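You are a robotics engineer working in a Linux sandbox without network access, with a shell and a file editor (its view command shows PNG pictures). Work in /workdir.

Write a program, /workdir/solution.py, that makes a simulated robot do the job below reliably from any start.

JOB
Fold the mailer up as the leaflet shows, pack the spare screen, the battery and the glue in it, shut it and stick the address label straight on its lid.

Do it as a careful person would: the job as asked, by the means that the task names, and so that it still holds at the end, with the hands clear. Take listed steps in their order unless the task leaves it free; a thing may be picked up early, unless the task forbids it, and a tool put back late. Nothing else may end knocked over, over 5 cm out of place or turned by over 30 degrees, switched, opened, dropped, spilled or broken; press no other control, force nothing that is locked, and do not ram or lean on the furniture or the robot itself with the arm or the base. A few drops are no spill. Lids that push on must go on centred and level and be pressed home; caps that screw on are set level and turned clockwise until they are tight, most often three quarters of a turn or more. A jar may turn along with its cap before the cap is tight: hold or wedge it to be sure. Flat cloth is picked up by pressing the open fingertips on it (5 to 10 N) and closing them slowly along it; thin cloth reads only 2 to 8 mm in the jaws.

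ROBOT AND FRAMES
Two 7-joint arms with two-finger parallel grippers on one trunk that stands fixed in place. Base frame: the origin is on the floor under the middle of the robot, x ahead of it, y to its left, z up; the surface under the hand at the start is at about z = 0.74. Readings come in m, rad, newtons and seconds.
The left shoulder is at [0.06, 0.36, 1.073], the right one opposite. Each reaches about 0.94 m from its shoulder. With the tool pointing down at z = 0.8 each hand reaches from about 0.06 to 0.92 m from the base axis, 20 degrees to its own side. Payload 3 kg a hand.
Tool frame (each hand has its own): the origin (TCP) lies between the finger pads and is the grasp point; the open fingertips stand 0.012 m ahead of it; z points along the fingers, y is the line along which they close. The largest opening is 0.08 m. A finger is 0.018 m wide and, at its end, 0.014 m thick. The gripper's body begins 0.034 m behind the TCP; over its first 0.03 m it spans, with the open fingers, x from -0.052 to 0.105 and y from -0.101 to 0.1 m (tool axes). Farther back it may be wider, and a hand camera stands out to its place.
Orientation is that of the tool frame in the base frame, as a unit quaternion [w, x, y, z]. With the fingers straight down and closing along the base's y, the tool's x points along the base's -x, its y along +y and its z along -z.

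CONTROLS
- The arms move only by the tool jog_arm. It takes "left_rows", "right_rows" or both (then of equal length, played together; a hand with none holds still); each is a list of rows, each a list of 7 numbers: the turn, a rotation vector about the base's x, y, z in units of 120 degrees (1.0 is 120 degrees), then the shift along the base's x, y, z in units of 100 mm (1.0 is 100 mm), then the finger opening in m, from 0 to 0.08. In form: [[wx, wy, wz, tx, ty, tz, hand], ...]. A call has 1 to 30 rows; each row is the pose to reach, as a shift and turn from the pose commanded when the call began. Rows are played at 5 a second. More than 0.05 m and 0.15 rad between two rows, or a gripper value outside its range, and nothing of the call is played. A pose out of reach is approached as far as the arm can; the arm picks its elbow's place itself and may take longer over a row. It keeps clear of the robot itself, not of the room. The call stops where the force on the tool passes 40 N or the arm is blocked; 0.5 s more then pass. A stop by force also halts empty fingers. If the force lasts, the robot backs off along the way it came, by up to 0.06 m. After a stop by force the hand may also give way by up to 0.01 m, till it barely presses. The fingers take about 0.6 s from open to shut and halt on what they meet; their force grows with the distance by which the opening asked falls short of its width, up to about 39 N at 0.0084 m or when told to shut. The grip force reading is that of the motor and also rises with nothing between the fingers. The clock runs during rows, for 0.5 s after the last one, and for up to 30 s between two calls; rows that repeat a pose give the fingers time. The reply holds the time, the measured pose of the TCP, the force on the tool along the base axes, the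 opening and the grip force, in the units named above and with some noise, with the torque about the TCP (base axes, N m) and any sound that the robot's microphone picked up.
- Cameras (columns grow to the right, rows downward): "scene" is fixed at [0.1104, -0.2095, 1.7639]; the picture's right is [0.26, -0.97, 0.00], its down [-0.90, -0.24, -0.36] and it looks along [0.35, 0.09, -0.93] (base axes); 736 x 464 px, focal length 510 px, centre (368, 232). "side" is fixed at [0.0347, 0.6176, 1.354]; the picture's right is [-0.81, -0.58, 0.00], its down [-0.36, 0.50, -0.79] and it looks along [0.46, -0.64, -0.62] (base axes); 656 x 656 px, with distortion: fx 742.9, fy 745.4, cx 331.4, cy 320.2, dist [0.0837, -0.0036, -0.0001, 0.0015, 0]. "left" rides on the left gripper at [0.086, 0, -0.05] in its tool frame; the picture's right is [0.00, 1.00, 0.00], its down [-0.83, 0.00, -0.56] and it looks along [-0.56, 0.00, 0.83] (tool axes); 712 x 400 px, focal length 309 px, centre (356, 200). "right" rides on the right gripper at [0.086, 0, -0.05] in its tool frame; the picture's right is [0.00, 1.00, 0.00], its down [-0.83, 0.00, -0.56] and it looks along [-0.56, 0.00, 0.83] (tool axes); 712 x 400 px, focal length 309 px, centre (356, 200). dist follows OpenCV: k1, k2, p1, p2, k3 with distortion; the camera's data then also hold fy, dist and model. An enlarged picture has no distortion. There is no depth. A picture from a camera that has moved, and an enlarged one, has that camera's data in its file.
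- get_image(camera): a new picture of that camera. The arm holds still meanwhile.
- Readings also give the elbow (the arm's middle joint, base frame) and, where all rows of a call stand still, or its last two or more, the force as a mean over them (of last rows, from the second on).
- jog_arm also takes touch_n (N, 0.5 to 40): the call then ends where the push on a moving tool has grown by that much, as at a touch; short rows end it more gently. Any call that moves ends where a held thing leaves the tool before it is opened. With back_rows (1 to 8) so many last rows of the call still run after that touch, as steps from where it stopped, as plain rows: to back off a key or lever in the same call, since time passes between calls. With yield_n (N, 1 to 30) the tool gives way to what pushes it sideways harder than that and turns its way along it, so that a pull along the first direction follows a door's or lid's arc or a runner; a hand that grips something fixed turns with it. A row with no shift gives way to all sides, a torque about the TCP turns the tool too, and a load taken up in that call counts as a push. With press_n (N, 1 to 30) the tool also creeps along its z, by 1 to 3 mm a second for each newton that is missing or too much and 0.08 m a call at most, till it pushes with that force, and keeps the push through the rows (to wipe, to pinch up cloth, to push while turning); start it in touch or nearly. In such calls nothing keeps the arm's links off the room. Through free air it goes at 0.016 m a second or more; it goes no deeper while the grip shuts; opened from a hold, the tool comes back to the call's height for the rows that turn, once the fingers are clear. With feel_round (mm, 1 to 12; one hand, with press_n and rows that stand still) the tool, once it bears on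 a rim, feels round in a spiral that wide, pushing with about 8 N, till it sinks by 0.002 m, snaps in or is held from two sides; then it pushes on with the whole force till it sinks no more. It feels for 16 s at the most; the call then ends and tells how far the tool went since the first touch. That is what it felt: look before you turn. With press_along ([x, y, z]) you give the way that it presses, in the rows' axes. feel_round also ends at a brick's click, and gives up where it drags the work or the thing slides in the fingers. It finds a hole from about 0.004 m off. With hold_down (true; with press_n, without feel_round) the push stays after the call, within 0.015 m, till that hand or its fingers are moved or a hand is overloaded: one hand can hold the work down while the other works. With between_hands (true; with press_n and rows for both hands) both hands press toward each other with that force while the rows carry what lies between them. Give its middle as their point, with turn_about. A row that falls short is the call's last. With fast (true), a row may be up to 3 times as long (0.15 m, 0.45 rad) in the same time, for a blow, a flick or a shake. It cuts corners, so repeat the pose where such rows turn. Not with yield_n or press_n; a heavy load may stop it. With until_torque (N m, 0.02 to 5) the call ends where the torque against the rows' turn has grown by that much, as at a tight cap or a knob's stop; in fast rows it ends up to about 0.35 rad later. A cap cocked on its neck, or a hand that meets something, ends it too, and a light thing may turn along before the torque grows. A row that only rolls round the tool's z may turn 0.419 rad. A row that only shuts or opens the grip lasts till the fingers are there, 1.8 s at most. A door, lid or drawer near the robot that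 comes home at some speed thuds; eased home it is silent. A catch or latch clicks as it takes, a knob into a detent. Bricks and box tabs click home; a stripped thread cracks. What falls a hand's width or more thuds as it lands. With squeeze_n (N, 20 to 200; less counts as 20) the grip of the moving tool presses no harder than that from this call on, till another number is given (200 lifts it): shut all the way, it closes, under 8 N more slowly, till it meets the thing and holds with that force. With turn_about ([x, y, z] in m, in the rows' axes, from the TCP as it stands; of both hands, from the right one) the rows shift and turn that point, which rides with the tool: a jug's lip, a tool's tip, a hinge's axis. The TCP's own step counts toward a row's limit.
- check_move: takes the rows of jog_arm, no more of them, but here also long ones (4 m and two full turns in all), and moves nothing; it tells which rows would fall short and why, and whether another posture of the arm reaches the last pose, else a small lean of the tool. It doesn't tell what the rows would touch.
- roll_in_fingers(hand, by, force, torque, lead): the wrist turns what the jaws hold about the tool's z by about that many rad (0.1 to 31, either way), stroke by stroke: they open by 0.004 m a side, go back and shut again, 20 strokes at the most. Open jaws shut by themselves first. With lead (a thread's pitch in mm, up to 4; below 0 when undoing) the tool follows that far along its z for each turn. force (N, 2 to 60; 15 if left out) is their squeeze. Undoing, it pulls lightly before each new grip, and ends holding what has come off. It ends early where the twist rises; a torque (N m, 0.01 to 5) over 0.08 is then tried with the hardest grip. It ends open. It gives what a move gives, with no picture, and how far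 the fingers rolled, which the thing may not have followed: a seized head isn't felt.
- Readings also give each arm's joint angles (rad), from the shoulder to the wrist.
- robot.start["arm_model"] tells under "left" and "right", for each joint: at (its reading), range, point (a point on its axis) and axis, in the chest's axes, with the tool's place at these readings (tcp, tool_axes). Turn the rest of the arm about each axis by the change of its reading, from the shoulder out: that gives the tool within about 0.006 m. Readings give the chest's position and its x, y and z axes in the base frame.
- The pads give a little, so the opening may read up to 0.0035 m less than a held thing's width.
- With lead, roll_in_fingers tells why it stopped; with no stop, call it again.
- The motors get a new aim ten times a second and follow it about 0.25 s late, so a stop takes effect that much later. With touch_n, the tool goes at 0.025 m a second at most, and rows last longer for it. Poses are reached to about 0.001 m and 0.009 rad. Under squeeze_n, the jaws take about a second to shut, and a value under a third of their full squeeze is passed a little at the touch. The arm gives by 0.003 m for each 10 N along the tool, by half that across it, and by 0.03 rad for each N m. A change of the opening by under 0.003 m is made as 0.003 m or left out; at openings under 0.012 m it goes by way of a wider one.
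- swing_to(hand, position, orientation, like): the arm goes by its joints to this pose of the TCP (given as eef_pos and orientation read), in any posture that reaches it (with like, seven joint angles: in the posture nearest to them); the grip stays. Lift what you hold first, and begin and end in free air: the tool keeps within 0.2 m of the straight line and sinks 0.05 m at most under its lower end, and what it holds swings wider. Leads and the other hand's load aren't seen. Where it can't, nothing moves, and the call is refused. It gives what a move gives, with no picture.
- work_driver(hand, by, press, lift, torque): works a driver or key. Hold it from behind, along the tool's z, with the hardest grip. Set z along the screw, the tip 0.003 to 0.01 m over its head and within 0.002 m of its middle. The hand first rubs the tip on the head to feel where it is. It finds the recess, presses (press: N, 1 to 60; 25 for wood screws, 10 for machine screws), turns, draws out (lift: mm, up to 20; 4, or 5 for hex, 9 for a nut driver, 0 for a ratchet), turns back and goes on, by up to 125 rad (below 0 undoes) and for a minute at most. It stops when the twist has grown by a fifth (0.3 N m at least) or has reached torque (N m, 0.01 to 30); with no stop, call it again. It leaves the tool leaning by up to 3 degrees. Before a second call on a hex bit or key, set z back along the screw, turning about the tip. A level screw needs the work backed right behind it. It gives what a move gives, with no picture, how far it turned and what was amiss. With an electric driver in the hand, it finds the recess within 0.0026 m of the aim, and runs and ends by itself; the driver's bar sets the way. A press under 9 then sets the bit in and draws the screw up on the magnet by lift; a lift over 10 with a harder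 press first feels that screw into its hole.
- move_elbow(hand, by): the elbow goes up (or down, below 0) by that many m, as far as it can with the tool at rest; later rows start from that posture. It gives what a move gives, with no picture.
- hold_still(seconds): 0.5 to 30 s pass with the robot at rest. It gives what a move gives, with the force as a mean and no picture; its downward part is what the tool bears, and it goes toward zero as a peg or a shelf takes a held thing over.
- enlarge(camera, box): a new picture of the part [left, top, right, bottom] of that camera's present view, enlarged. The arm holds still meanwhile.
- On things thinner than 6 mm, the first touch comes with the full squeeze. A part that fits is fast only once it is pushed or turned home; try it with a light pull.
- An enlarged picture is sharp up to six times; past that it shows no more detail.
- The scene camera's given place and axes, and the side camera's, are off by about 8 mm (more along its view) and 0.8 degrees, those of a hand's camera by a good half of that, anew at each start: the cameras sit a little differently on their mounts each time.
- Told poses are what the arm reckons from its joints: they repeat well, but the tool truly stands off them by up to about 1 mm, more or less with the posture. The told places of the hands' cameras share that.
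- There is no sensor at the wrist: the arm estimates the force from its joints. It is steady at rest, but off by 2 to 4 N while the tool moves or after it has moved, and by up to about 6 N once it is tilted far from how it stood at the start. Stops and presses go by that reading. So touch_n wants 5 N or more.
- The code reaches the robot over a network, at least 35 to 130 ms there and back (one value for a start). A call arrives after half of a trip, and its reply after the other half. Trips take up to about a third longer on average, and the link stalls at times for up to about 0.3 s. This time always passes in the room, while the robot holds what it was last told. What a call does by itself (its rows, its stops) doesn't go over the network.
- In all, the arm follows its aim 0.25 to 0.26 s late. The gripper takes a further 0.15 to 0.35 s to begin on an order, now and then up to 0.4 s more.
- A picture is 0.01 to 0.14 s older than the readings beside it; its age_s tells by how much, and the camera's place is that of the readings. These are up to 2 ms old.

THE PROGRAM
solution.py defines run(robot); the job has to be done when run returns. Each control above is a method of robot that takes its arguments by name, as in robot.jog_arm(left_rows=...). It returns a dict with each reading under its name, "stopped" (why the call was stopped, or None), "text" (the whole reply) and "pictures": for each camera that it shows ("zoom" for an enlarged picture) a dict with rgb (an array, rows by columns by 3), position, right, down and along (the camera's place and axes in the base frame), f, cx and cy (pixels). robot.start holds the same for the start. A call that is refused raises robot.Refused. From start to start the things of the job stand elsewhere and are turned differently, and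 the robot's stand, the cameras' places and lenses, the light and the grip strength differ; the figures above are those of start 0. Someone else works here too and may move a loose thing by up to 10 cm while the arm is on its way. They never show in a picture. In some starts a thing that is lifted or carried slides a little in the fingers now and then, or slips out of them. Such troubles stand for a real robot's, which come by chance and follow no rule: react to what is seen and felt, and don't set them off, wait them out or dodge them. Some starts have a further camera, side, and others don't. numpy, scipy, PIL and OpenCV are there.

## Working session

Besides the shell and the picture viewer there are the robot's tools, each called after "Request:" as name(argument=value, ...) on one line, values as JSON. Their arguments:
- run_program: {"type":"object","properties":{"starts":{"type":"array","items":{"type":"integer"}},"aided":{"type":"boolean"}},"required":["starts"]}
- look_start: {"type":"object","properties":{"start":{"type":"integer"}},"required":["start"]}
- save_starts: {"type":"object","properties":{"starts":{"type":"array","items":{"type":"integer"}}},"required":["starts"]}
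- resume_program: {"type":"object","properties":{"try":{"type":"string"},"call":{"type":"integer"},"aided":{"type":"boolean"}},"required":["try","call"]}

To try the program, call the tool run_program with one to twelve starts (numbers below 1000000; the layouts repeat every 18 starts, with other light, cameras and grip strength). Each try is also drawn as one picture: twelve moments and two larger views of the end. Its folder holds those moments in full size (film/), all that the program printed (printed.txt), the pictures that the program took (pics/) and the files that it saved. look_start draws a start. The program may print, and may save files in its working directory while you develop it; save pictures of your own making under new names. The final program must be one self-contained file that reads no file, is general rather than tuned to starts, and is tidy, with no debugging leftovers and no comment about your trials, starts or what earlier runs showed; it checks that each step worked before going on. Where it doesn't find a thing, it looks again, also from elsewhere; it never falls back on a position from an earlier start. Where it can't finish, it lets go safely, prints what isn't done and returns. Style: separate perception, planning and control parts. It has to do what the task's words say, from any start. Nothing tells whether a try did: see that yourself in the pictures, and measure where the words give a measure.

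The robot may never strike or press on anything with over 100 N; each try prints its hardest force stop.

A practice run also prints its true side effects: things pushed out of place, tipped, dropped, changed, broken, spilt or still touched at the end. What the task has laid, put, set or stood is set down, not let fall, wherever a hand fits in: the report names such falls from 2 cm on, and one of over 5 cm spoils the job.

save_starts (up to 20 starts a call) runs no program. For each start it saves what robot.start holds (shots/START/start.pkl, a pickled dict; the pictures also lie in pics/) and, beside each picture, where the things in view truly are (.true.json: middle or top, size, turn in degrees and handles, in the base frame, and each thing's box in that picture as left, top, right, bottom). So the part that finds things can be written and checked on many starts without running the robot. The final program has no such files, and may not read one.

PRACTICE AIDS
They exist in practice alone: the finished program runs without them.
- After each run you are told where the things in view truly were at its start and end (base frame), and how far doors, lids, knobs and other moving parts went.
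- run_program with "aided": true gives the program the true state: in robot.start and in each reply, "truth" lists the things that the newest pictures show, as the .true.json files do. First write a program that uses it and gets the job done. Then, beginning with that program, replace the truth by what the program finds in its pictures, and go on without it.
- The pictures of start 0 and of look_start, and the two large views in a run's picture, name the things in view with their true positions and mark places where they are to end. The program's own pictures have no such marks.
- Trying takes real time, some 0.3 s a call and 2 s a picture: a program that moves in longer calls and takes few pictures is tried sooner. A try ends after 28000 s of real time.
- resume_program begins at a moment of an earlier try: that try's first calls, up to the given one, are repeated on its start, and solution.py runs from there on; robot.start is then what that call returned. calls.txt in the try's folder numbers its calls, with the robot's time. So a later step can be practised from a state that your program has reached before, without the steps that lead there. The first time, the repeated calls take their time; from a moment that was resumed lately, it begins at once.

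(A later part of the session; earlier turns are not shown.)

```bash
cd /workdir; cat src/c_perception.py
```

```text
# ======================================================================================================
# Perception
# ======================================================================================================

def chroma(rgb):
    """How red against blue, how green against both and how bright each pixel is, in logarithms."""
    red, green, blue = np.log(cv2.GaussianBlur(rgb.astype(np.float32), (0, 0), 0.8) + 4).transpose(2, 0, 1)
    return np.dstack([red - blue, green - (red + blue) / 2, green])


def sample(image, pixels):
    flat = pixels.reshape(-1, pixels.shape[-2], 2).astype(np.float32)
    return cv2.remap(image.astype(np.float32), flat, None, cv2.INTER_LINEAR).reshape(pixels.shape[:-1])


def fill_hull(canvas, pixels):
    return cv2.fillConvexPoly(canvas, cv2.convexHull(np.round(pixels * 8).astype(np.int32)), 1, shift=3)


class Camera:
    """What is learnt of a camera: how it is turned and shifted on its mount, and how it shows the table."""

    def __init__(self):
        self.mount = np.zeros(6)
        self.table_colour = None


class View:
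    """A hand's picture, with its pixels sorted by colour. Colours are judged against that of the table."""

    def __init__(self, picture, camera, hand):
        self.camera, self.rgb = camera, picture['rgb']
        self.position = (np.array(picture['position']) - TABLE_TOP) * 1000
        self.axes = np.c_[picture['right'], picture['down'], picture['along']]
        self.focal, self.centre = picture['f'], vec(picture['cx'], picture['cy']) - 0.5
        colour = chroma(self.rgb)
        if camera.table_colour is None:
            camera.table_colour = self.commonest_colour(colour)
        red, green, bright = (colour - camera.table_colour).transpose(2, 0, 1)
        table = (red > -0.17) & (red < 0.13 + 0.3 * np.minimum(bright, 0)) & (abs(green) < 0.05)
        masks = {'table': table,
                 'card': (red > 0.5) & (red < 1.05) & (green > 0.015) & (bright > -1.2),
                 'orange': (red > 0.8) & (green < 0.015),
                 'blue': red < -0.19,
                 'white': (abs(red - 0.3) < 0.17) & (bright > 0.2),
                 'dark': (red > -0.1) & (red < 0.45) & (bright < -0.35) & ~table,
                 'any': True}
        self.clear = self.cover(fingers(hand)) == 0
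        self.masks = {name: mask & self.clear for name, mask in masks.items()}
        self.warmth = self.rgb[..., 0] - np.exp(camera.table_colour[0]) * self.rgb[..., 2]
        self.evidence = cv2.resize(self.masks['card'].astype(np.float32) - self.masks['table'], None, fx=0.5, fy=0.5,
                                   interpolation=cv2.INTER_AREA)

    def contrast(self, colour):
        """A level that falls at the edge of a thing of that colour, and what lies inside and outside that edge."""
        masks = self.masks
        if colour == 'paper':
            return self.rgb[..., 2], masks['white'], ~masks['white'] & self.clear
        inside = masks['card'] if colour == 'card' else ~masks['table'] & ~masks['card'] & self.clear
        return self.warmth * (-1 if colour == 'blue' else 1), inside, masks['table']

    def commonest_colour(self, colour):
        grid = np.array(list(itertools.product(np.arange(400, 750, 8), np.arange(-550, 550, 8), [0])))
        pixels = np.round(self.project(grid)).astype(int)
        pixels = pixels[self.within(pixels)]
        seen = colour[pixels[:, 1], pixels[:, 0]]
        counts, bins = np.histogram(seen[:, 0], np.arange(-1.2, 0.1, 0.04))
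        peak = bins[np.convolve(counts, [1, 2, 3, 2, 1], 'same').argmax()] + 0.02
        return np.median(seen[abs(seen[:, 0] - peak) < 0.15], axis=0)

    def project(self, points):
        mount = self.camera.mount
        local = ((points - self.position) @ self.axes - mount[3:]) @ turn(mount[:3])
        return self.centre + self.focal * local[..., :2] / np.maximum(local[..., 2:], 10)

    def within(self, pixels, margin=0):
        return ((pixels >= margin) & (pixels <= vec(*self.rgb.shape[1::-1]) - 1 - margin)).all(axis=-1)

    def cover(self, solids, scale=1.0):
        """The pixels that convex solids cover."""
        canvas = np.zeros([int(n * scale) for n in self.rgb.shape[:2]], np.uint8)
        for corners in solids:
            fill_hull(canvas, (self.project(corners) + 0.5) * scale - 0.5)
        return canvas


class TopView:
    """The views laid over one another, as seen from straight above on a level plane."""
    CELL = 3.0
    CORNER = vec(100, -850)
    SHAPE = (320, 570)

    def __init__(self, views, height=0.0):
        self.points = np.dstack([*(np.indices(self.SHAPE) * self.CELL + self.CORNER[:, None, None]),
                                 np.full(self.SHAPE, height)])
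        self.views = [(view, view.project(self.points)) for view in views]

    def seen(self, colour):
        """1 where any view shows that colour."""
        return np.max([sample(view.masks[colour], pixels) for view, pixels in self.views], axis=0)

    def cells(self, points):
        return (np.asarray(points)[..., :2] - self.CORNER) / self.CELL

    def draw(self, thing, canvas, cells):
        for corners in thing.solids():
            fill_hull(canvas, cells(corners)[:, ::-1])
        return canvas

    def match(self, parts, inside, around, yaws, allowed=None):
        """The place at which a shape covers the most of `inside` and has the most of `around` round it."""
        reach = max(norm(corner) for part in parts.values() for corner in part.corners)
        half = int(reach / self.CELL) + 7
        best = (-np.inf, None)
        for yaw in yaws:
            shape = self.draw(Thing(parts, dict(x=0, y=0, yaw=yaw)), np.zeros((2 * half + 1,) * 2, np.uint8),
                              lambda points: points[:, :2] / self.CELL + half)
            distance = ndimage.distance_transform_edt(1 - shape)
            ring = (distance > 1.5) & (distance < 5)
            score = sum(cv2.filter2D(image, -1, (kernel / kernel.sum()).astype(np.float32), borderType=0)
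                        for image, kernel in ((inside, shape), (around, ring))) / 2
            if allowed is not None:
                score[~allowed] = -np.inf
            cell = np.unravel_index(score.argmax(), score.shape)
            if score[cell] > best[0]:
                best = (score[cell], Thing(parts, dict(zip(('x', 'y', 'yaw'), (*self.points[cell][:2], yaw)))))
        return best


class Edges:
    """Points on the outline of a thing in a view, and where the picture has its edge near each of them."""

    def __init__(self, thing, view, colour, reach):
        self.view = view
        places = thing.placed()
        names = np.concatenate([[name] * len(part.edge) for name, part in thing.parts.items()] * 2)
        local = np.vstack([part.edge for part in thing.parts.values()] * 2)
        rise = np.concatenate([[part.height] * len(part.edge) for part in thing.parts.values()] * 2)[:, None] * EZ
        tangent = np.vstack([part.tangent * way for way in (1, -1) for part in thing.parts.values()])
        self.names = names
        low, high, ahead = (self.pixels(places, points) for points in (local, local + rise, local + tangent))
        normal = (ahead - low) @ np.array([[0, -1], [1, 0]])
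        normal /= np.linalg.norm(normal, axis=1, keepdims=True) + 1e-9
        upper = ((high - low) * normal).sum(axis=1, keepdims=True) > 0
        local, pixels = local + rise * upper, np.where(upper, high, low)
        covered = sample(view.cover(thing.solids(), 2.0), (self.across(pixels, normal, vec(1.3, 2.5, 4)) + 0.25) * 2)
        keep = (covered.max(axis=1) < 0.4) & view.within(pixels, 4)
        self.expected = int(keep.sum())
        offset, found = self.search(pixels[keep], normal[keep], colour, reach) if self.expected else ([], [])
        keep = np.flatnonzero(keep)[found]
        self.names, self.local, self.normal = names[keep], local[keep], normal[keep]
        self.target = pixels[keep] + normal[keep] * np.array(offset)[found, None]

    def pixels(self, places, local):
        points = np.zeros_like(local)
        for name, (axes, origin) in places.items():
            mine = self.names == name
            points[mine] = local[mine] @ axes.T + origin
        return self.view.project(points)

    @staticmethod
    def across(pixels, normal, offsets):
        return pixels[:, None] + normal[:, None] * offsets[:, None]

    def search(self, pixels, normal, colour, reach):
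        """Finds, along each normal, the step from the thing's colour to that of its ground."""
        offsets = np.arange(-reach - 3, reach + 3.1, 0.5)
        line = self.across(pixels, normal, offsets)
        level, inner, outer = (sample(image, line) for image in self.view.contrast(colour))
        fall = (level[:, 4:-8] - level[:, 8:-4]) * (inner[:, :-12] + inner[:, 3:-9] > 0.9) * (outer[:, 12:] > 0.5)
        best = (fall / (1 + (offsets[6:-6] / reach) ** 2)).argmax(axis=1)
        rows = np.arange(len(best))
        window = level[rows[:, None], best[:, None] + np.arange(13)]
        slope = np.maximum(window[:, :-1] - window[:, 1:], 0) ** 2 + 1e-9
        offset = offsets[best] + 0.25 + 0.5 * (slope @ np.arange(12)) / slope.sum(axis=1)
        return offset, fall[rows, best] > 4

    def misfit(self, places):
        return ((self.pixels(places, self.local) - self.target) * self.normal).sum(axis=1)


def refine(thing, views, doubt, colour='card', cameras=(), reaches=(10, 6, 3, 3)):
    """Fits the outline of a thing to the views.

    doubt names the unknowns of the thing and tells how far off each may be. The mounts of the given cameras
    are fitted along with them. Returns the thing and the share of its outline that the pictures bear out.
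    """
    keys = list(doubt)
    spread = vec(*doubt.values(), *[0.4, 0.4, 0.4, 4, 4, 4] * len(cameras))
    prior = vec(*[thing[key] for key in keys], *[0] * (6 * len(cameras)))
    values = np.concatenate([prior[:len(keys)], *[camera.mount for camera in cameras]])

    def apply(values):
        for camera, mount in zip(cameras, values[len(keys):].reshape(-1, 6)):
            camera.mount = mount.copy()
        return thing.but(dict(zip(keys, values)))

    def misfit(values):
        places = apply(values).placed()
        return np.concatenate([found.misfit(places) for found in edges])

    for reach in reaches:
        edges = [Edges(apply(values), view, colour, reach) for view in views]
        error = misfit(values)
        slopes = np.array([(misfit(values + step) - error) / 0.01 for step in np.eye(len(values)) * 0.01]).T
        change = np.zeros(len(values))
        for _ in range(6):
            weights = 1 / (1 + ((error + slopes @ change) / (reach / 5)) ** 2) / (reach / 3) ** 2
            change = np.linalg.solve((slopes.T * weights) @ slopes + np.diag(spread ** -2),
                                     (prior - values) / spread ** 2 - (slopes.T * weights) @ error)
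        values = values + change
    share = (abs(misfit(values)) < 1.5).sum() / max(1, sum(found.expected for found in edges))
    return apply(values), share


def find_blank(views):
    top = TopView(views, CARD)
    card, table = top.seen('card'), top.seen('table')
    score, blank = top.match(PANELS, card - table, table - card, range(-180, 180, 4))
    return blank if score > 0.6 else None


def filling(thing, views, colour):
    """The share of a thing's silhouettes that shows a colour."""
    covers = [(view, view.cover(thing.solids()) > 0) for view in views]
    return (sum(view.masks[colour][cover].sum() for view, cover in covers)
            / max(1, sum(view.clear[cover].sum() for view, cover in covers)))


def track(mailer, views, choices):
    """Finds the mailer again. Each of the choices lists the ways in which some of its creases may now stand."""
    unsure = {name for options in choices for option in options for name in option}

    def merit(guess):
        solids = guess.solids()
        return (sum((view.cover(solids, 0.5) * view.evidence).sum() for view in views)
                - 0.2 * sum(abs(guess[name] - mailer[name]) for name in unsure))

    def shifts(guess, step):
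        return [guess.but({key: guess[key] + way * step * scale}) for way in (1, -1)
                for key, scale in (('x', 1), ('y', 1), ('yaw', 0.4))]

    for best in [mailer] + shifts(mailer, 110):
        for steps in ((32, 16, 8, 4), (8, 4)):
            for step in steps:
                while (near := max([best] + shifts(best, step), key=merit)) is not best:
                    best = near
            for options in choices:
                best = max([best, *map(best.but, options)], key=merit)
        doubt = {name: 4 if name in unsure else 1.5 for name, part in PANELS.items()
                 if part.parent and (name in unsure or abs(best[name]) > 3)}
        best, _ = refine(best, views, dict(doubt, x=10, y=10, yaw=3), reaches=(8, 5, 3, 3))
        if filling(best, views, 'card') > 0.6 and filling(best, views, 'table') < 0.04:
            return best
    return None


def surprises(mailer):
    """The ways in which the large panels may have been knocked about."""
    return [[{name: mailer[name] + change} for change in range(-75, 76, 15)]
            for name in ('back', 'lid', 'tuck', 'front', 'left wing', 'right wing')]


def find_item(name, views, near=None):
    """Finds one of the things to be packed, anywhere on the table or within 150 mm of a place."""
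    length, width, height = ITEM_SIZES[name]
    colour, top = ITEM_COLOURS[name], TopView(views, height)
    own, table = top.seen(colour), top.seen('table')
    allowed = None if near is None else np.linalg.norm(top.points[..., :2] - near[:2], axis=2) < 150
    other = np.maximum(top.seen('card'), table * (1 - own / 2))
    score, item = top.match(block(length, width, height), own - other, other - own, range(0, 180, 6), allowed)
    if score < 0.4:
        return None
    return refine(item, views, dict(x=6, y=6, yaw=5), colour, reaches=(6, 4, 3))[0]


def find_label(views):
    """Finds the label on its feeder. Its free end points along the -y of its frame."""
    top = TopView(views, FEEDER_HEIGHT)
    white, dark, table = top.seen('white'), top.seen('dark'), top.seen('table')
    allowed = ndimage.uniform_filter(table, 80) > 0.4
    score, label = top.match(LABEL, white - table, dark - white, range(0, 180, 6), allowed)
    if score < 0.4:
        return None

    def darkness_behind(guess):
        points = guess.frame.point([(x, y, 0) for x in range(-45, 46, 9) for y in range(52, 90, 6)])
        return sample(dark - table, top.cells(points)[None, :, ::-1]).mean()

    label = max((label.but({'z': FEEDER_HEIGHT, 'yaw': label['yaw'] - half}) for half in (0, 180)), key=darkness_behind)
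    return refine(label, views, dict(x=6, y=6, yaw=5), 'paper', reaches=(6, 4, 3))[0]


def find_laid_label(parts, frame, height, views):
    """Finds the label, or a part of it, near the middle of the lid."""
    def fit(y):
        guess = Thing(parts, dict(z=height)).at(Frame(*frame.point((0, y, 0))[:2], frame.yaw))
        return refine(guess, views, dict(x=15, y=15, yaw=8), 'paper', reaches=(14, 8, 4, 3))

    label, share = max(map(fit, (0, -10, 10)), key=lambda result: result[1])
    return label if share > 0.3 and filling(label, views, 'white') > 0.5 else None


class Table:
    """The front and left edges of the table, and the fixed things that stand on it."""

    def __init__(self, views, loose, feeder):
        self.top = top = TopView(views)
        covered = self.distance_from(loose) < 15
        bare = ndimage.binary_opening(top.seen('table') > 0.5, iterations=2)
        patches, _ = ndimage.label(bare | covered)
        bare &= patches == np.bincount(patches[patches > 0]).argmax()
        x, y = top.points[..., 0], top.points[..., 1]
        front = self.edge(x, y, bare & (abs(y) < 450), covered)
        left = self.edge(-y.T[::-1], x.T[::-1], (bare & (front > 20) & (front < 350)).T[::-1], covered.T[::-1])
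        self.inward = np.minimum(front, left[::-1].T)
        blocked = ndimage.binary_opening((self.inward > 15) & ~bare & ~covered & (top.seen('any') > 0.5), iterations=4)
        self.free = self.signed_distance(blocked | (self.distance_from([feeder]) < 0))

    @staticmethod
    def edge(depth, along, bare, covered):
        """How far each cell lies behind the line at which the bare table begins, going down the columns."""
        columns = np.flatnonzero(bare.any(axis=0))
        first = bare[:, columns].argmax(axis=0)
        plain = ~covered[np.maximum(first - 3, 0), columns]
        cells = first[plain], columns[plain]
        slope, offset = stats.siegelslopes(depth[cells], along[cells])
        return depth - offset - slope * along

    def signed_distance(self, mask):
        return (ndimage.distance_transform_edt(~mask) - ndimage.distance_transform_edt(mask)) * self.top.CELL

    def distance_from(self, things):
        """A chart of the distance from the things."""
        canvas = np.zeros(self.top.SHAPE, np.uint8)
        for thing in things:
            self.top.draw(thing, canvas, self.top.cells)
        return self.signed_distance(canvas > 0)

    def read(self, chart, points):
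        return ndimage.map_coordinates(chart, self.top.cells(points).T, order=1, mode='nearest').min()

    def room(self, points):
        """The least distance of the points from a fixed thing."""
        return self.read(self.free, points)

    def support(self, points):
        """The least distance by which the points lie inside the table's edge."""
        return self.read(self.inward, points)
```

```bash
cd /workdir; cat src/d2_poses.py
```

```text
# ======================================================================================================
# Planning: the poses of the hands
# ======================================================================================================

FINGER = 13.3
HOME_POSTURE = (0.2, 0.0, 0.0, 2.3, 0.0, 0.9, -1.4)


def home_pose(hand):
    return WORLD.pose(vec(450, 0, 330) + 270 * OUTWARD[hand], EZ, OUTWARD[hand], 80)


def survey_pose(hand, shift=0.0):
    return WORLD.pose(vec(380 + shift, 0, 450) + (300 + shift) * OUTWARD[hand], lean(EX, 10), -EX, 80)


def look_pose(hand, mailer, ahead=0):
    """High beside the mailer, with the camera looking in at it."""
    middle = np.clip(mailer.frame.point((0, 25, 0)), (400, -80, 0), (600, 170, 0))
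    return WORLD.pose(middle + 175 * OUTWARD[hand] + vec(ahead, 0, 300), EZ, OUTWARD[hand], 80)


def jaw(frame, point, tilt, opening, out=EX, camera=-EY, inner=False, forward=0):
    """Jaws that close along `out` and lean that way. The point is the tip of the outer finger's pad, or with
    `inner` that of the inner finger's back."""
    nod = turn(EX, forward)
    across = nod @ (out * cos(tilt) - EZ * sin(tilt))
    distance = -opening / 2 - FINGER if inner else opening / 2
    return frame.pose(vec(*point) - across * distance, nod @ lean(out, tilt), nod @ camera, opening)


def nose(frame, point, out, tilt=0):
    """Both fingertips side by side, with their inner edges at the point."""
    across = out * cos(tilt) - EZ * sin(tilt)
    return frame.pose(vec(*point) + 8.5 * across, lean(out, tilt), across, 60)


def fingertip(frame, point, up, camera, opening, along, ahead):
    """A hand with a given spot of its tips at the point: `ahead` toward the camera and `along` the jaws."""
    up = unit(up)
    camera = unit(camera - up * (up @ camera))
    return frame.pose(vec(*point) - camera * ahead - np.cross(up, camera) * along, up, camera, opening)


class EndWalls:
    """The front wall is worked by the right hand; the tuck flap, and the back wall by way of it, by the left."""

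    def __init__(self, mailer):
        self.mailer, self.frame = mailer, mailer.frame.side('left')

    def front(self, y, z, tilt=2.5):
        return jaw(self.frame, (22, y, z), tilt, 80, -EY, EX)

    def back(self, y, z, tilt=2.5):
        return jaw(self.frame, (0, y, z), tilt, 80, EY, -EX)

    def front_stop(self, y, z):
        return nose(self.frame, (0, y, z), -EY)

    def back_stop(self, y, z):
        return nose(self.frame, (0, y, z), EY)

    def hold(self, z):
        return Side(self.mailer, 'left').hold_flat(z)

    @staticmethod
    def level(z):
        """The lean that keeps the idle finger just over the card while the working one is at height z."""
        return max(-10, np.degrees(np.arcsin((3.5 - z) / (80 if z < 3.5 else 93))))

    def front_lift(self, angle, squeeze):
        z = 0.5 + (64 - squeeze) * sin(angle)
        return self.front(-46 - (67 - squeeze) * cos(angle), z, self.level(z))

    def tuck_lift(self, angle, squeeze):
        z = 0.5 + (59 - squeeze) * sin(angle)
        return self.back(205.5 + (62 - squeeze) * cos(angle), z - 3.5, self.level(z))

    def front_fold(self, angle):
        """Nearly upright while the wall is low, so as not to lift the mailer by it."""
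        tilt = np.interp(angle, (70, 115), (8, 28))
        edge, slope = BLANK.but({'front': angle}).spot('front', 0, -113, 0), max(angle, 90 - tilt)
        return nose(self.frame, (0, edge[1] + 10 * cos(slope), max(5, edge[2] - 10 * sin(slope))), -EY, tilt)

    def back_fold(self, angle):
        give = np.clip(0.8 * angle, 0, 8)
        angles = {'back': angle, 'lid': give, 'tuck': self.mailer['tuck'] + 0.35 * give}
        edge, slope = BLANK.but(angles).spot('tuck', 0, 267.5, 0), max(sum(angles.values()), 68)
        return nose(self.frame, (0, edge[1] - 12 * cos(slope), max(8, edge[2] - 12 * sin(slope))), EY, 22)

    def back_press(self, angle, radius=55):
        """On the outer face of the back wall, or further out on the lid."""
        return nose(self.frame, BLANK.but({'back': angle}).spot('back', 0, 49 + radius, 0), EY, 22)


class Side:
    """The poses in which a hand works on its own side of the mailer. x leads outward on that side."""
    BACK_EAR_SWEEP = ((140, 45, 30), (125, 33, 30), (112, 22, 31), (100, 16, 33), (86, 14, 35), (73, 14, 37), (64, 19, 38), (54, 29, 38))
    # Ways of the fingers at a side wall, all at one y: x and z, the lean, the opening and the lean toward the robot.
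    AHEAD_OF_WING = -16
    SCOOP_FROM_TABLE = ((225, 12, 19, 0), (219, 24, 27, 0), (209, 39, 35, 0), (194, 52, 42, 0))
    SCOOP_OVER = ((178, 64, 45, 0), (157, 76, 45, 25), (132, 86, 45, 50))
    WALL_UP = ((148, 43, 45, 50), (122, 44, 45, 50), (105, 46, 45, 50), (91, 48, 45, 48))
    LINING_DOWN = ((91, 47, 30, 43, 3), (90.5, 48, 15, 39, 6), (90.3, 50, 3, 36, 8))
    BACKING = (91, 50, 55, 50)
    BACKING_OFF = ((100, 45, 50, 80), (190, 35, 45, 80), (230, 120, 20, 80))
    # The wing's angle, and the place of the fingertips along the lid's x and z. It allows for the lid giving way.
    WING_STROKE = np.array([(-15, 117, -31.4), (0, 117, -19.4), (10, 119.3, -2), (20, 119, 14), (30, 116.9, 27),
                            (50, 110.1, 40), (70, 97.2, 45), (90, 82.7, 43.5), (110, 65.8, 40), (130, 53.8, 34.2),
                            (150, 45.5, 26.9), (160, 41.7, 21.6)])

    def __init__(self, mailer, hand):
        self.mailer, self.frame = mailer, mailer.frame.side(hand)

    def shift(self, pose, *by):
        return self.frame.shift(pose, *by)

    def hold_flat(self, z):
        """Over the lining of a side wall that still lies flat."""
        return nose(self.frame, (178, 0, z + 17 * sin(15)), EX, 15)

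    def on_ear(self, wall, angle, radius, height):
        """A point on the outer face of an ear."""
        shape = BLANK.but({wall: min(self.mailer[wall], 88), f'right {wall} ear': angle})
        return shape.spot(f'right {wall} ear', 85 + radius, (49 + height) * (1 if wall == 'back' else -1), 0)

    def front_ear(self, angle):
        radius, height, forward, ahead = (np.interp(angle, (15, 60, 80, 105, 150), values) for values in (
            (36, 36, 34, 31, 34), (19, 22, 26, 32, 32), (0.33, 0.33, 0.3, 0.15, 0), (-8.5, -8.5, -8.5, 8.5, 8.5)))
        return fingertip(self.frame, self.on_ear('front', angle, radius, height), vec(0.42, -forward, 1), -EY, 0, -FINGER, ahead)

    def back_ear(self, angle):
        """Between the open jaws, for the hand's body to stay in front of the wing."""
        return fingertip(self.frame, self.on_ear('back', angle, 37, 22), vec(0.58, -0.1, 1), EX, 80, 40, -8.5)

    def back_ear_sweep(self, *point):
        return fingertip(self.frame, point, vec(0.4, -0.55, 1), -EY, 0, -FINGER, 0)

    def at_end(self, x, z, tilt=4, opening=54):
        """The outer finger's pad at the tab on the end of the lining."""
        return jaw(self.frame, (x, -3, z), tilt, opening)

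    def lining_lift(self, angle, squeeze):
        return self.at_end(156.5 + (69 - squeeze) * cos(angle), (69 - squeeze) * sin(angle))

    def scoop(self, x, z, tilt, opening):
        return jaw(self.frame, (x, self.AHEAD_OF_WING, z), tilt, opening, inner=True)

    def claw(self, x, z, tilt, opening, forward=0):
        """The outer finger stands the wall up while the inner one turns the lining down."""
        return jaw(self.frame, (x, self.AHEAD_OF_WING, z), tilt, opening, forward=forward)

    def pinch(self, z, opening):
        return self.claw(85 + opening / 2, z, 0, opening, 8)

    def tuck_grip(self, opening, lift=0, slant=0, **angles):
        shape = BLANK.but({name: angles.get(name, self.mailer[name]) for name in ('back', 'lid', 'tuck')})
        up = shape.placed()['tuck'][0] @ heading(90 - slant)
        return self.frame.pose(shape.spot('tuck', 65 * sin(slant), 243.5 + lift, CARD / 2), up, EX, opening)

    def wing_push(self, angle):
        shape = BLANK.but({'back': 90, 'lid': self.mailer['lid']})
        axes = shape.placed()['lid'][0]
        x, z = (np.interp(angle, self.WING_STROKE[:, 0], self.WING_STROKE[:, k]) for k in (1, 2))
        return self.frame.pose(shape.spot('lid', x, 171, z), axes @ lean(EX, 62), axes @ lean(-EX, 28), 0)

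    def rim_hold(self, depth):
        return self.frame.pose(vec(90, 0, 68) - lean(EX, 42) * depth, lean(EX, 42), EX, 60)

    def label_pin(self, z):
        return fingertip(self.frame, (0, 30, z), vec(0.4, 0.85, 1), EY, 0, -FINGER, 8.5)

    def label_press(self, *point):
        return self.frame.pose(point, EZ, EX, 0)

    def label_watch(self):
        return self.frame.pose((120, 50, 150), EZ, EX, 80)


def over_box(frame, x, y, z, opening):
    return frame.pose((x, y, z), EZ, -EX, opening)


def lid_swing(frame, lid, tuck, back=0):
    """The front finger's back on the tuck flap: it swings the lid over and keeps the flap turned in."""
    point = BLANK.but({'back': 90, 'lid': lid, 'tuck': tuck}).spot('tuck', 0, 251.5 - FINGER * (lid + tuck >= 90), -back)
    return over_box(frame, -5, point[1] + 25 + FINGER * (lid + tuck < 90), point[2], 50)


class Grasp(namedtuple('Grasp', 'way offset pitch')):
    """Across an item, 7 mm deep, with the camera toward one of its ends and the fingers `offset` that way."""

    def pose(self, item, lift, opening):
        height = item.get('z', 0) + item.parts['body'].height - 7 + lift
        return item.frame.pose((self.way * self.offset, 0, height), lean(EX * self.way, self.pitch), EX * self.way, opening)


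def plan_grasp(item, offset, table, pitches=(0, 15, -15, 28, -28)):
    def cost(grasp):
        pose = grasp.pose(item, 0, 0)
        strain = max(0, -pose.axes[:, 0] @ unit(vec(-0.3, 1, 0)))
        return (max(0, 10 - reach_margin('left', pose)) + max(0, 5 - hand_room(table, pose)) / 2 + 100 * strain
                + abs(grasp.pitch) / 10)

    return min((Grasp(way, offset, pitch) for way in (1, -1) for pitch in pitches), key=cost)


# The items are stacked in this order. They are held near one end and tilted, for the hand to stay clear of the walls.
Stowage = namedtuple('Stowage', 'floor roll pitch offset')
STOWAGE = {'spare screen': Stowage(3, 0, 22, 54), 'battery': Stowage(19, 3, 12, 30), 'glue': Stowage(35, 5, 0, 0)}


def stow_pose(frame, name, opening, lift=0):
    floor, roll, pitch, offset = STOWAGE[name]
    axes, half = turn(EX, roll) @ turn(EY, pitch), vec(*ITEM_SIZES[name]) / 2
    middle = vec(0, 0, floor + 0.5 + lift + abs(axes[2]) @ half)
    return frame.pose(middle + axes @ vec(-offset, 0, half[2] - 7), axes[:, 2], -axes[:, 0], opening)


# The places of the fingertips along the label and over the table, and their opening. In the pinch, the lower pad
# follows the arc on which the label's free end bends up, so that it does not shove the label back.
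LABEL_PINCH = ((-24, 71, 40), (-22.7, 79.2, 34), (-24.2, 84, 27), (-24.2, 88.1, 19), (-23.3, 90.2, 12), (-26.3, 87, 0))
LABEL_PEEL = ((-20, 100, 0), (-5, 120, 0), (10, 140, 0), (15, 150, 0))
LABEL_LAYING = ((-12, 145, 0), (-10, 124, 0), (-15, 108, 0), (-22.5, 93, 0))
LID_TOP = 67.5


def label_grip(frame, swivel, y, z, opening):
    """The jaws hold the label's free end at a slope. The hand is swivelled outward in the plane of its pads."""
    axes = turn(EX, -45) @ turn(EZ, swivel)
    return frame.pose((0, y, z), axes @ -EY, axes @ -EX, opening)


def plan_swivel(feeder):
    """The least swivel that keeps the wrist far enough from the shoulder."""
    return max(range(30, 60, 5), key=lambda swivel: min(10, *[
        reach_margin('right', label_grip(feeder, swivel, *at)) for at in LABEL_PINCH + LABEL_PEEL]))


def corrected(used, wanted, seen):
    """Working in the frame `used` has put a thing where it is `seen`. In this frame it will come where it is wanted."""
    return Frame(*wanted.point(seen.local(used.origin))[:2], used.yaw + wrap(wanted.yaw - seen.yaw))
```

```bash
cd /workdir; cat src/a_geometry.py src/b_model.py src/d1_layout.py
```

```text
"""Folds a mailer from its flat blank, packs it, shuts it and sticks the address label on its lid.

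Lengths are in mm and angles in degrees. The world frame is the robot's base frame, raised to the table top.
The mailer's frame lies in the middle of its floor, with x toward its right wall and y toward its back wall.
"""
import contextlib
import itertools
import re
from collections import namedtuple
from functools import partial

import cv2
import numpy as np
from scipy import ndimage, stats
from scipy.spatial.transform import Rotation

# ======================================================================================================
# Geometry
# ======================================================================================================

EX, EY, EZ = np.eye(3)
TABLE_TOP = np.array([0.0, 0.0, 0.74])
HANDS = ('left', 'right')
OTHER = {'left': 'right', 'right': 'left'}
SIGN = {'left': -1, 'right': 1}


class Trouble(Exception):
    """A step has gone wrong."""


def vec(*values):
    return np.array(values, float)


def sin(angle):
    return np.sin(np.radians(angle))


def cos(angle):
    return np.cos(np.radians(angle))


def norm(v):
    return float(np.linalg.norm(v))


def unit(v):
    return np.asarray(v, float) / norm(v)


def wrap(angle, period=360):
    return (angle + period / 2) % period - period / 2


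def turn(axis, angle=1.0):
    """The rotation by angle * |axis| about axis."""
    return cv2.Rodrigues(np.radians(angle * np.asarray(axis, float)))[0]


def turn_between(a, b):
    """The rotation vector that takes the axes a to the axes b."""
    return np.degrees(Rotation.from_matrix(b @ a.T).as_rotvec())


def heading(angle):
    return vec(cos(angle), sin(angle), 0)


def lean(toward, angle):
    return EZ * cos(angle) + unit(toward) * sin(angle)


def rectangle(x0, x1, y0, y1):
    return [(x0, y0), (x1, y0), (x1, y1), (x0, y1)]


class Pose(namedtuple('Pose', 'tip axes opening')):
    """A hand in the world: the point between its fingertips, its tool axes and its opening."""

    def moved(self, shift):
        return self._replace(tip=self.tip + shift)

    def opened(self, opening):
        return self._replace(opening=opening)


class Frame:
    """An upright frame on the table. Mirrored in x, it lets one routine serve either side of the mailer."""

    def __init__(self, x=0.0, y=0.0, yaw=0.0, mirror=1):
        self.origin, self.yaw = vec(x, y, 0), yaw
        self.axes = turn(EZ, yaw) @ np.diag([mirror, 1.0, 1.0])

    def side(self, hand):
        return Frame(*self.origin[:2], self.yaw, SIGN[hand])

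    def point(self, p):
        return np.asarray(p, float) @ self.axes.T + self.origin

    def local(self, p):
        return (np.asarray(p, float) - self.origin) @ self.axes

    def pose(self, tip, up, camera, opening):
        """up leads from the fingertips to the wrist, camera to the side on which the hand's camera rides."""
        z = -self.axes @ unit(up)
        x = self.axes @ camera
        x = unit(x - z * (x @ z))
        return Pose(self.point(tip), np.c_[x, np.cross(z, x), z], opening)

    def shift(self, pose, *by):
        return pose.moved(self.axes @ vec(*by))


WORLD = Frame()


# ======================================================================================================
# Models of the things
# ======================================================================================================

class Part:
    """An upright prism. A panel of the mailer also hangs from a parent, by a crease through a point along an axis."""

    def __init__(self, corners, height, parent=None, crease=None, axis=None):
        self.corners, self.height = np.array(corners, float), height
        self.parent, self.crease, self.axis = parent, crease, axis
        points, tangents = [], []
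        for a, b in zip(self.corners, np.roll(self.corners, -1, axis=0)):
            count = int(norm(b - a) / 6) + 1
            points += [a + (b - a) * (k + 0.5) / count for k in range(count)]
            tangents += [unit(b - a)] * count
        self.edge, self.tangent = np.pad(points, ((0, 0), (0, 1))), np.pad(tangents, ((0, 0), (0, 1)))
        self.solid = np.array([(x, y, z) for z in (0, height) for x, y in self.corners])


CARD = 3.0


def blank_panels():
    def panel(corners, parent, crease, axis, flip=(1, 1)):
        return Part(np.array(corners) * flip, CARD, parent, vec(*crease, CARD / 2), vec(*axis, 0))

    panels = {
        'floor': Part(rectangle(-88, 88, -49, 49), CARD),
        'front': panel(rectangle(-86.5, 86.5, -113, -49), 'floor', (0, -49), (-1, 0)),
        'back': panel(rectangle(-86.5, 86.5, 49, 114), 'floor', (0, 49), (1, 0)),
        'lid': panel(rectangle(-78.5, 78.5, 114, 208.5), 'back', (0, 114), (1, 0)),
        'tuck': panel([(-73, 208.5), (73, 208.5), (73, 248), (67, 261), (52, 267.5), (-52, 267.5), (-67, 261),
                       (-73, 248)], 'lid', (0, 208.5), (1, 0))}
    ear = [(85, 52.6), (126, 52.6), (130, 57), (130, 97), (106, 112), (85, 113)]
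    lining = [(160.1, -47), (222.5, -43), (222.5, -9.5), (225.5, -9.5), (225.5, 9.5), (222.5, 9.5), (222.5, 43),
              (160.1, 47)]
    wing = [(77, 118), (90, 120), (105, 129), (120, 142), (134, 158), (134, 184), (77, 204)]
    for side, s in SIGN.items():
        for name, corners, parent, x, flip_y in (
                ('wall', rectangle(88.4, 153.1, -50.5, 50.5), 'floor', 88.4, 1),
                ('rim', rectangle(153.1, 160.1, -47.5, 47.5), side + ' wall', 153.1, 1),
                ('lining', lining, side + ' rim', 160.1, 1),
                ('front ear', ear, 'front', 85, -1),
                ('back ear', ear, 'back', 85, 1),
                ('wing', wing, 'lid', 77, 1)):
            panels[f'{side} {name}'] = panel(corners, parent, (x * s, 0), (0, -s), (s, flip_y))
    return panels


class Thing(dict):
    """Where a thing lies: its x, y, yaw and perhaps z, and the angles of its creases under the panels' names."""

    def __init__(self, parts, state):
        super().__init__({name: 0.0 for name, part in parts.items() if part.parent}, **state)
        self.parts = parts

    def but(self, changes):
        return Thing(self.parts, {**self, **changes})

    def at(self, frame):
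        return self.but(dict(x=frame.origin[0], y=frame.origin[1], yaw=frame.yaw))

    @property
    def frame(self):
        return Frame(self['x'], self['y'], self['yaw'])

    def placed(self):
        """The axes and the origin of every part, in the world."""
        places = {}
        for name, part in self.parts.items():
            if part.parent is None:
                places[name] = turn(EZ, self['yaw']), vec(self['x'], self['y'], self.get('z', 0))
            else:
                axes, origin = places[part.parent]
                folded = axes @ turn(part.axis, self[name])
                places[name] = folded, origin + (axes - folded) @ part.crease
        return places

    def spot(self, name, *point):
        axes, origin = self.placed()[name]
        return axes @ vec(*point) + origin

    def solids(self):
        return [self.parts[name].solid @ axes.T + origin for name, (axes, origin) in self.placed().items()]

    def outline(self):
        return np.vstack([self.parts[name].edge @ axes.T + origin for name, (axes, origin) in self.placed().items()])


def block(length, width, height, y=0.0):
    return {'body': Part(rectangle(-length / 2, length / 2, y - width / 2, y + width / 2), height)}


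def fingers(hand):
    """The corners of two solids that amply hold the fingers of a hand."""
    corners = np.array([(x, hand.opening / 2 + y, z) for x in (-14, 14) for y, z in ((-4, 4), (19, 4), (-4, -46), (34, -46))])
    return [hand.tip + (corners * (1, side, 1)) @ hand.axes.T for side in (1, -1)]


def side_angles(side, wall, rim, lining):
    return {side + ' wall': wall, side + ' rim': rim, side + ' lining': lining}


# A side wall is locked, or it has sprung back from there, or it has hardly been lifted.
SIDE_STATES = ((90, 90, 90), (43, 25, 45), (70, 60, 60), (20, 15, 35), (2, 5, 20), (0, 0, 8))
PANELS = blank_panels()
BLANK = Thing(PANELS, dict(x=0.0, y=0.0, yaw=0.0))
ITEM_SIZES = {'spare screen': (132, 58, 16), 'battery': (85, 48, 16), 'glue': (115, 24, 18)}
ITEM_COLOURS = {'spare screen': 'orange', 'battery': 'blue', 'glue': 'white'}
LABEL = block(60, 85, 0)
LABEL_END = block(60, 25, 0, y=30)
FEEDER_HEIGHT = 75
FEEDER = block(120, 118, FEEDER_HEIGHT, y=40)


# ======================================================================================================
# Planning: where to work
# ======================================================================================================

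SHOULDERS = {'left': vec(60, 360, 333), 'right': vec(60, -360, 333)}
OUTWARD = {'left': EY, 'right': -EY}
HAND_OUTLINE = np.array([(x, y * side, 0) for side in (1, -1)
                         for x, y in ((18, 103), (-18, 103), (28, 60), (-28, 60), (65, 22), (105, 22), (-55, 22))])


def area(*rectangles):
    return {str(bounds): Part(rectangle(*bounds), 0) for bounds in rectangles}


# The front and back walls are raised with the blank lying crosswise, so that each hand has one end of it on its
# own side; the rest is done with the front wall toward the robot. These areas hold the blank and the hands.
CROSSWISE_AREA = area((-230, 230, -55, 55), (-135, 135, -240, 270), (-60, 110, 270, 370))
SQUARE_AREA = area((-375, 375, -45, 30), (-290, 290, -110, 110), (-220, 220, 0, 190), (-130, 130, 0, 280))


def wrist(hand, pose):
    """The wrist as seen from the shoulder."""
    return pose.tip - 219 * pose.axes[:, 2] - SHOULDERS[hand]


def reach_margin(hand, pose):
    """How far the wrist is from being too near the shoulder or too far from it."""
    span = norm(wrist(hand, pose))
    return min(span - 315, 775 - span)


def kept_from_shoulder(hand, pose, span):
    """The pose, moved outward on the level if that is needed to keep the wrist so far from the shoulder."""
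    x, y, z = wrist(hand, pose)
    lack = np.sqrt(max(0, span ** 2 - z ** 2)) - np.hypot(x, y)
    return pose.moved(max(0, lack) * unit((x, y, 0)))


def hand_room(table, pose):
    return table.room(pose.tip + HAND_OUTLINE @ pose.axes.T)


def work_places(table):
    """The two places of the mailer, as the areas that the work takes up there."""
    def best(parts, yaw, footing, wish):
        turned = Thing(parts, dict(x=0, y=0, yaw=yaw))
        outline, footing = turned.outline(), turned.frame.point([footing])

        def cost(place):
            place = vec(*place, 0)
            room = table.room(outline + place)
            return (8 * max(0, 20 - room) + 30 * max(0, 3 - room) + 20 * max(0, -table.support(footing + place))
                    + norm(place - wish))

        x, y = min(itertools.product(range(390, 680, 10), range(-120, 220, 10)), key=cost)
        return turned.but(dict(x=x, y=y))

    return best(CROSSWISE_AREA, 0, (-218, 0, 0), vec(470, -30, 0)), best(SQUARE_AREA, -90, (0, -75, 0), vec(470, 20, 0))


def offset_from(mailer, place):
    """How far the mailer is from a place; a degree counts as 3 mm."""
    return max(norm(mailer.frame.origin - place.frame.origin), 3 * abs(wrap(mailer['yaw'] - place['yaw'])))


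def plan_route(mailer, place, table):
    """Frames that lead to a place: a shift to where there is room to turn, the turn and another shift."""
    start, goal = mailer.frame, place.frame
    outline = start.local(mailer.outline())[::2]
    change = wrap(goal.yaw - start.yaw)

    def route(via, change):
        stops = [vec(*start.origin[:2], start.yaw), vec(*via, start.yaw), vec(*via, start.yaw + change),
                 vec(*goal.origin[:2], start.yaw + change)]
        return [start] + [Frame(*values) for a, b in zip(stops, stops[1:])
                          for values in np.linspace(a, b, int(norm((b - a) * (1, 1, 3)) / 15) + 2)[1:]]

    def cost(frames):
        crowding = sum(max(0, 20 - table.room(frame.point(outline))) for frame in frames)
        overhang = sum(max(0, 60 - table.support(frame.point([(0, 30, 0)]))) for frame in frames)
        return crowding + overhang + 3 * len(frames)

    vias = [start.origin[:2]] + [goal.origin[:2] + (x, y) for x in range(-120, 91, 30) for y in range(-90, 151, 30)]
    return min((route(via, change) for via in vias), key=cost)


# The flat blank is carried between two closed hands, each with its fingertips in an inside corner of the outline.
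CORNER_PAIRS = [((130 * s, 50.5), (-130 * s, -50.5)) for s in (1, -1)] + [((73 * s, 208.5), (-130 * s, -50.5)) for s in (1, -1)]
SHOVES = [((130, 50.5), -EX), ((-130, 50.5), EX), ((0, -113), EY), ((0, 267.5), -EY)]
CAMERA_SIDES = (EX, EY, -EX, -EY)


def corner_pose(frame, corner, camera, z=1.7, gap=0.7):
    half = vec(9, 13.3) if camera[0] else vec(13.3, 9)
    return frame.pose((*(corner + np.sign(corner) * (half + gap)), z), EZ, camera, 0)


def corner_margins(hand, corner, camera, route, table):
    """How amply a hand can keep its fingertips in a corner, at each frame of a route."""
    poses = [corner_pose(frame, corner, camera) for frame in route]
    return np.array([min(reach_margin(hand, pose), hand_room(table, pose) - 10, table.support([pose.tip]) - 15,
                         (pose.axes[:, 0] @ OUTWARD[hand] - cos(100)) * 200) for pose in poses])


def plan_corner_grip(route, table):
    """The corner and the camera's side for each hand that last for the longest part of the route, and that part."""
    options = []
    for pair in CORNER_PAIRS + [pair[::-1] for pair in CORNER_PAIRS]:
        apart = np.array([(frame.axes[1, :2] @ unit(np.subtract(*pair)) - cos(52)) * 200 for frame in route])
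        if apart[0] < -10:
            continue
        choices = [[(corner, camera, corner_margins(hand, corner, camera, route, table)) for camera in CAMERA_SIDES]
                   for hand, corner in zip(HANDS, pair)]
        for left, right in itertools.product(*choices):
            margins = np.minimum.accumulate(np.min([apart, left[2], right[2]], axis=0))
            options.append((margins, {'left': left[:2], 'right': right[:2]}))
    for slack in (0, 10):
        margins, grip = max(options, key=lambda option: ((option[0] > -slack).sum(), np.minimum(option[0], 40).mean()))
        count = (margins > -slack).sum()
        if count >= min(5, len(route)):
            return grip, route[:count]
    return None


def plan_shove(mailer, place, table):
    """Where two hands find no room, one pushes the blank straight on toward its middle, to where they do."""
    start, options = mailer.frame, []
    outline = start.local(mailer.outline())
    for (corner, way), length, hand, camera in itertools.product(SHOVES, (40, 60, 90), HANDS, CAMERA_SIDES):
        route = [Frame(*start.point(way * ahead)[:2], start.yaw) for ahead in range(0, length + 1, 10)]
        margin = min(corner_margins(hand, corner, camera, route, table).min(), table.support([route[-1].origin]) - 50,
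                     (table.room(route[-1].point(outline)) - 5) / 3, start.point((*corner, 0)) @ OUTWARD[hand] + 50)
        if margin > -10:
            options.append((norm(route[-1].origin - place.frame.origin) - 3 * min(margin, 20), {hand: (corner, camera)}, route))
    for _, grip, route in sorted(options, key=lambda option: option[0]):
        if plan_corner_grip(plan_route(mailer.at(route[-1]), place, table), table):
            return grip, route
    raise Trouble('there is no way to get hold of the blank')


def footprint(item, fingers_too=False):
    """Points all over the ground under an item, and with that the ground that the fingers need to take it."""
    length, width = item.parts['body'].corners.max(axis=0) + (0, 28 * fingers_too)
    return item.frame.point(list(itertools.product(np.linspace(-length, length, 9), np.linspace(-width, width, 7), [0])))


def plan_parking(item, offset, others, busy, table):
    """A place for an item that is clear of the busy areas, and where a hand fits over its middle and `offset` beside that."""
    chart, neighbours = table.distance_from(busy), table.distance_from(others)

    def cost(place):
        ground, way = footprint(place), np.sign(place['yaw'] - 45)
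        poses = [place.frame.pose((way * along, 0, 80), EZ, EX * way, 0) for along in (0, offset)]
        margins = (table.read(chart, ground) - 20, table.support(ground) - 12, min(hand_room(table, pose) for pose in poses) - 25,
                   min(reach_margin('left', pose) for pose in poses) - 20, table.read(neighbours, footprint(place, True)) - 10,
                   table.read(neighbours, ground) - 35)
        return (-20 * np.minimum(margins, 0).sum() - np.minimum(margins, 30).sum()
                + norm(place.frame.origin - item.frame.origin) / 20)

    return min((item.but(dict(x=x, y=y, yaw=yaw)) for x in range(300, 821, 20) for y in range(200, 661, 20)
                for yaw in (0, 90)), key=cost)
```

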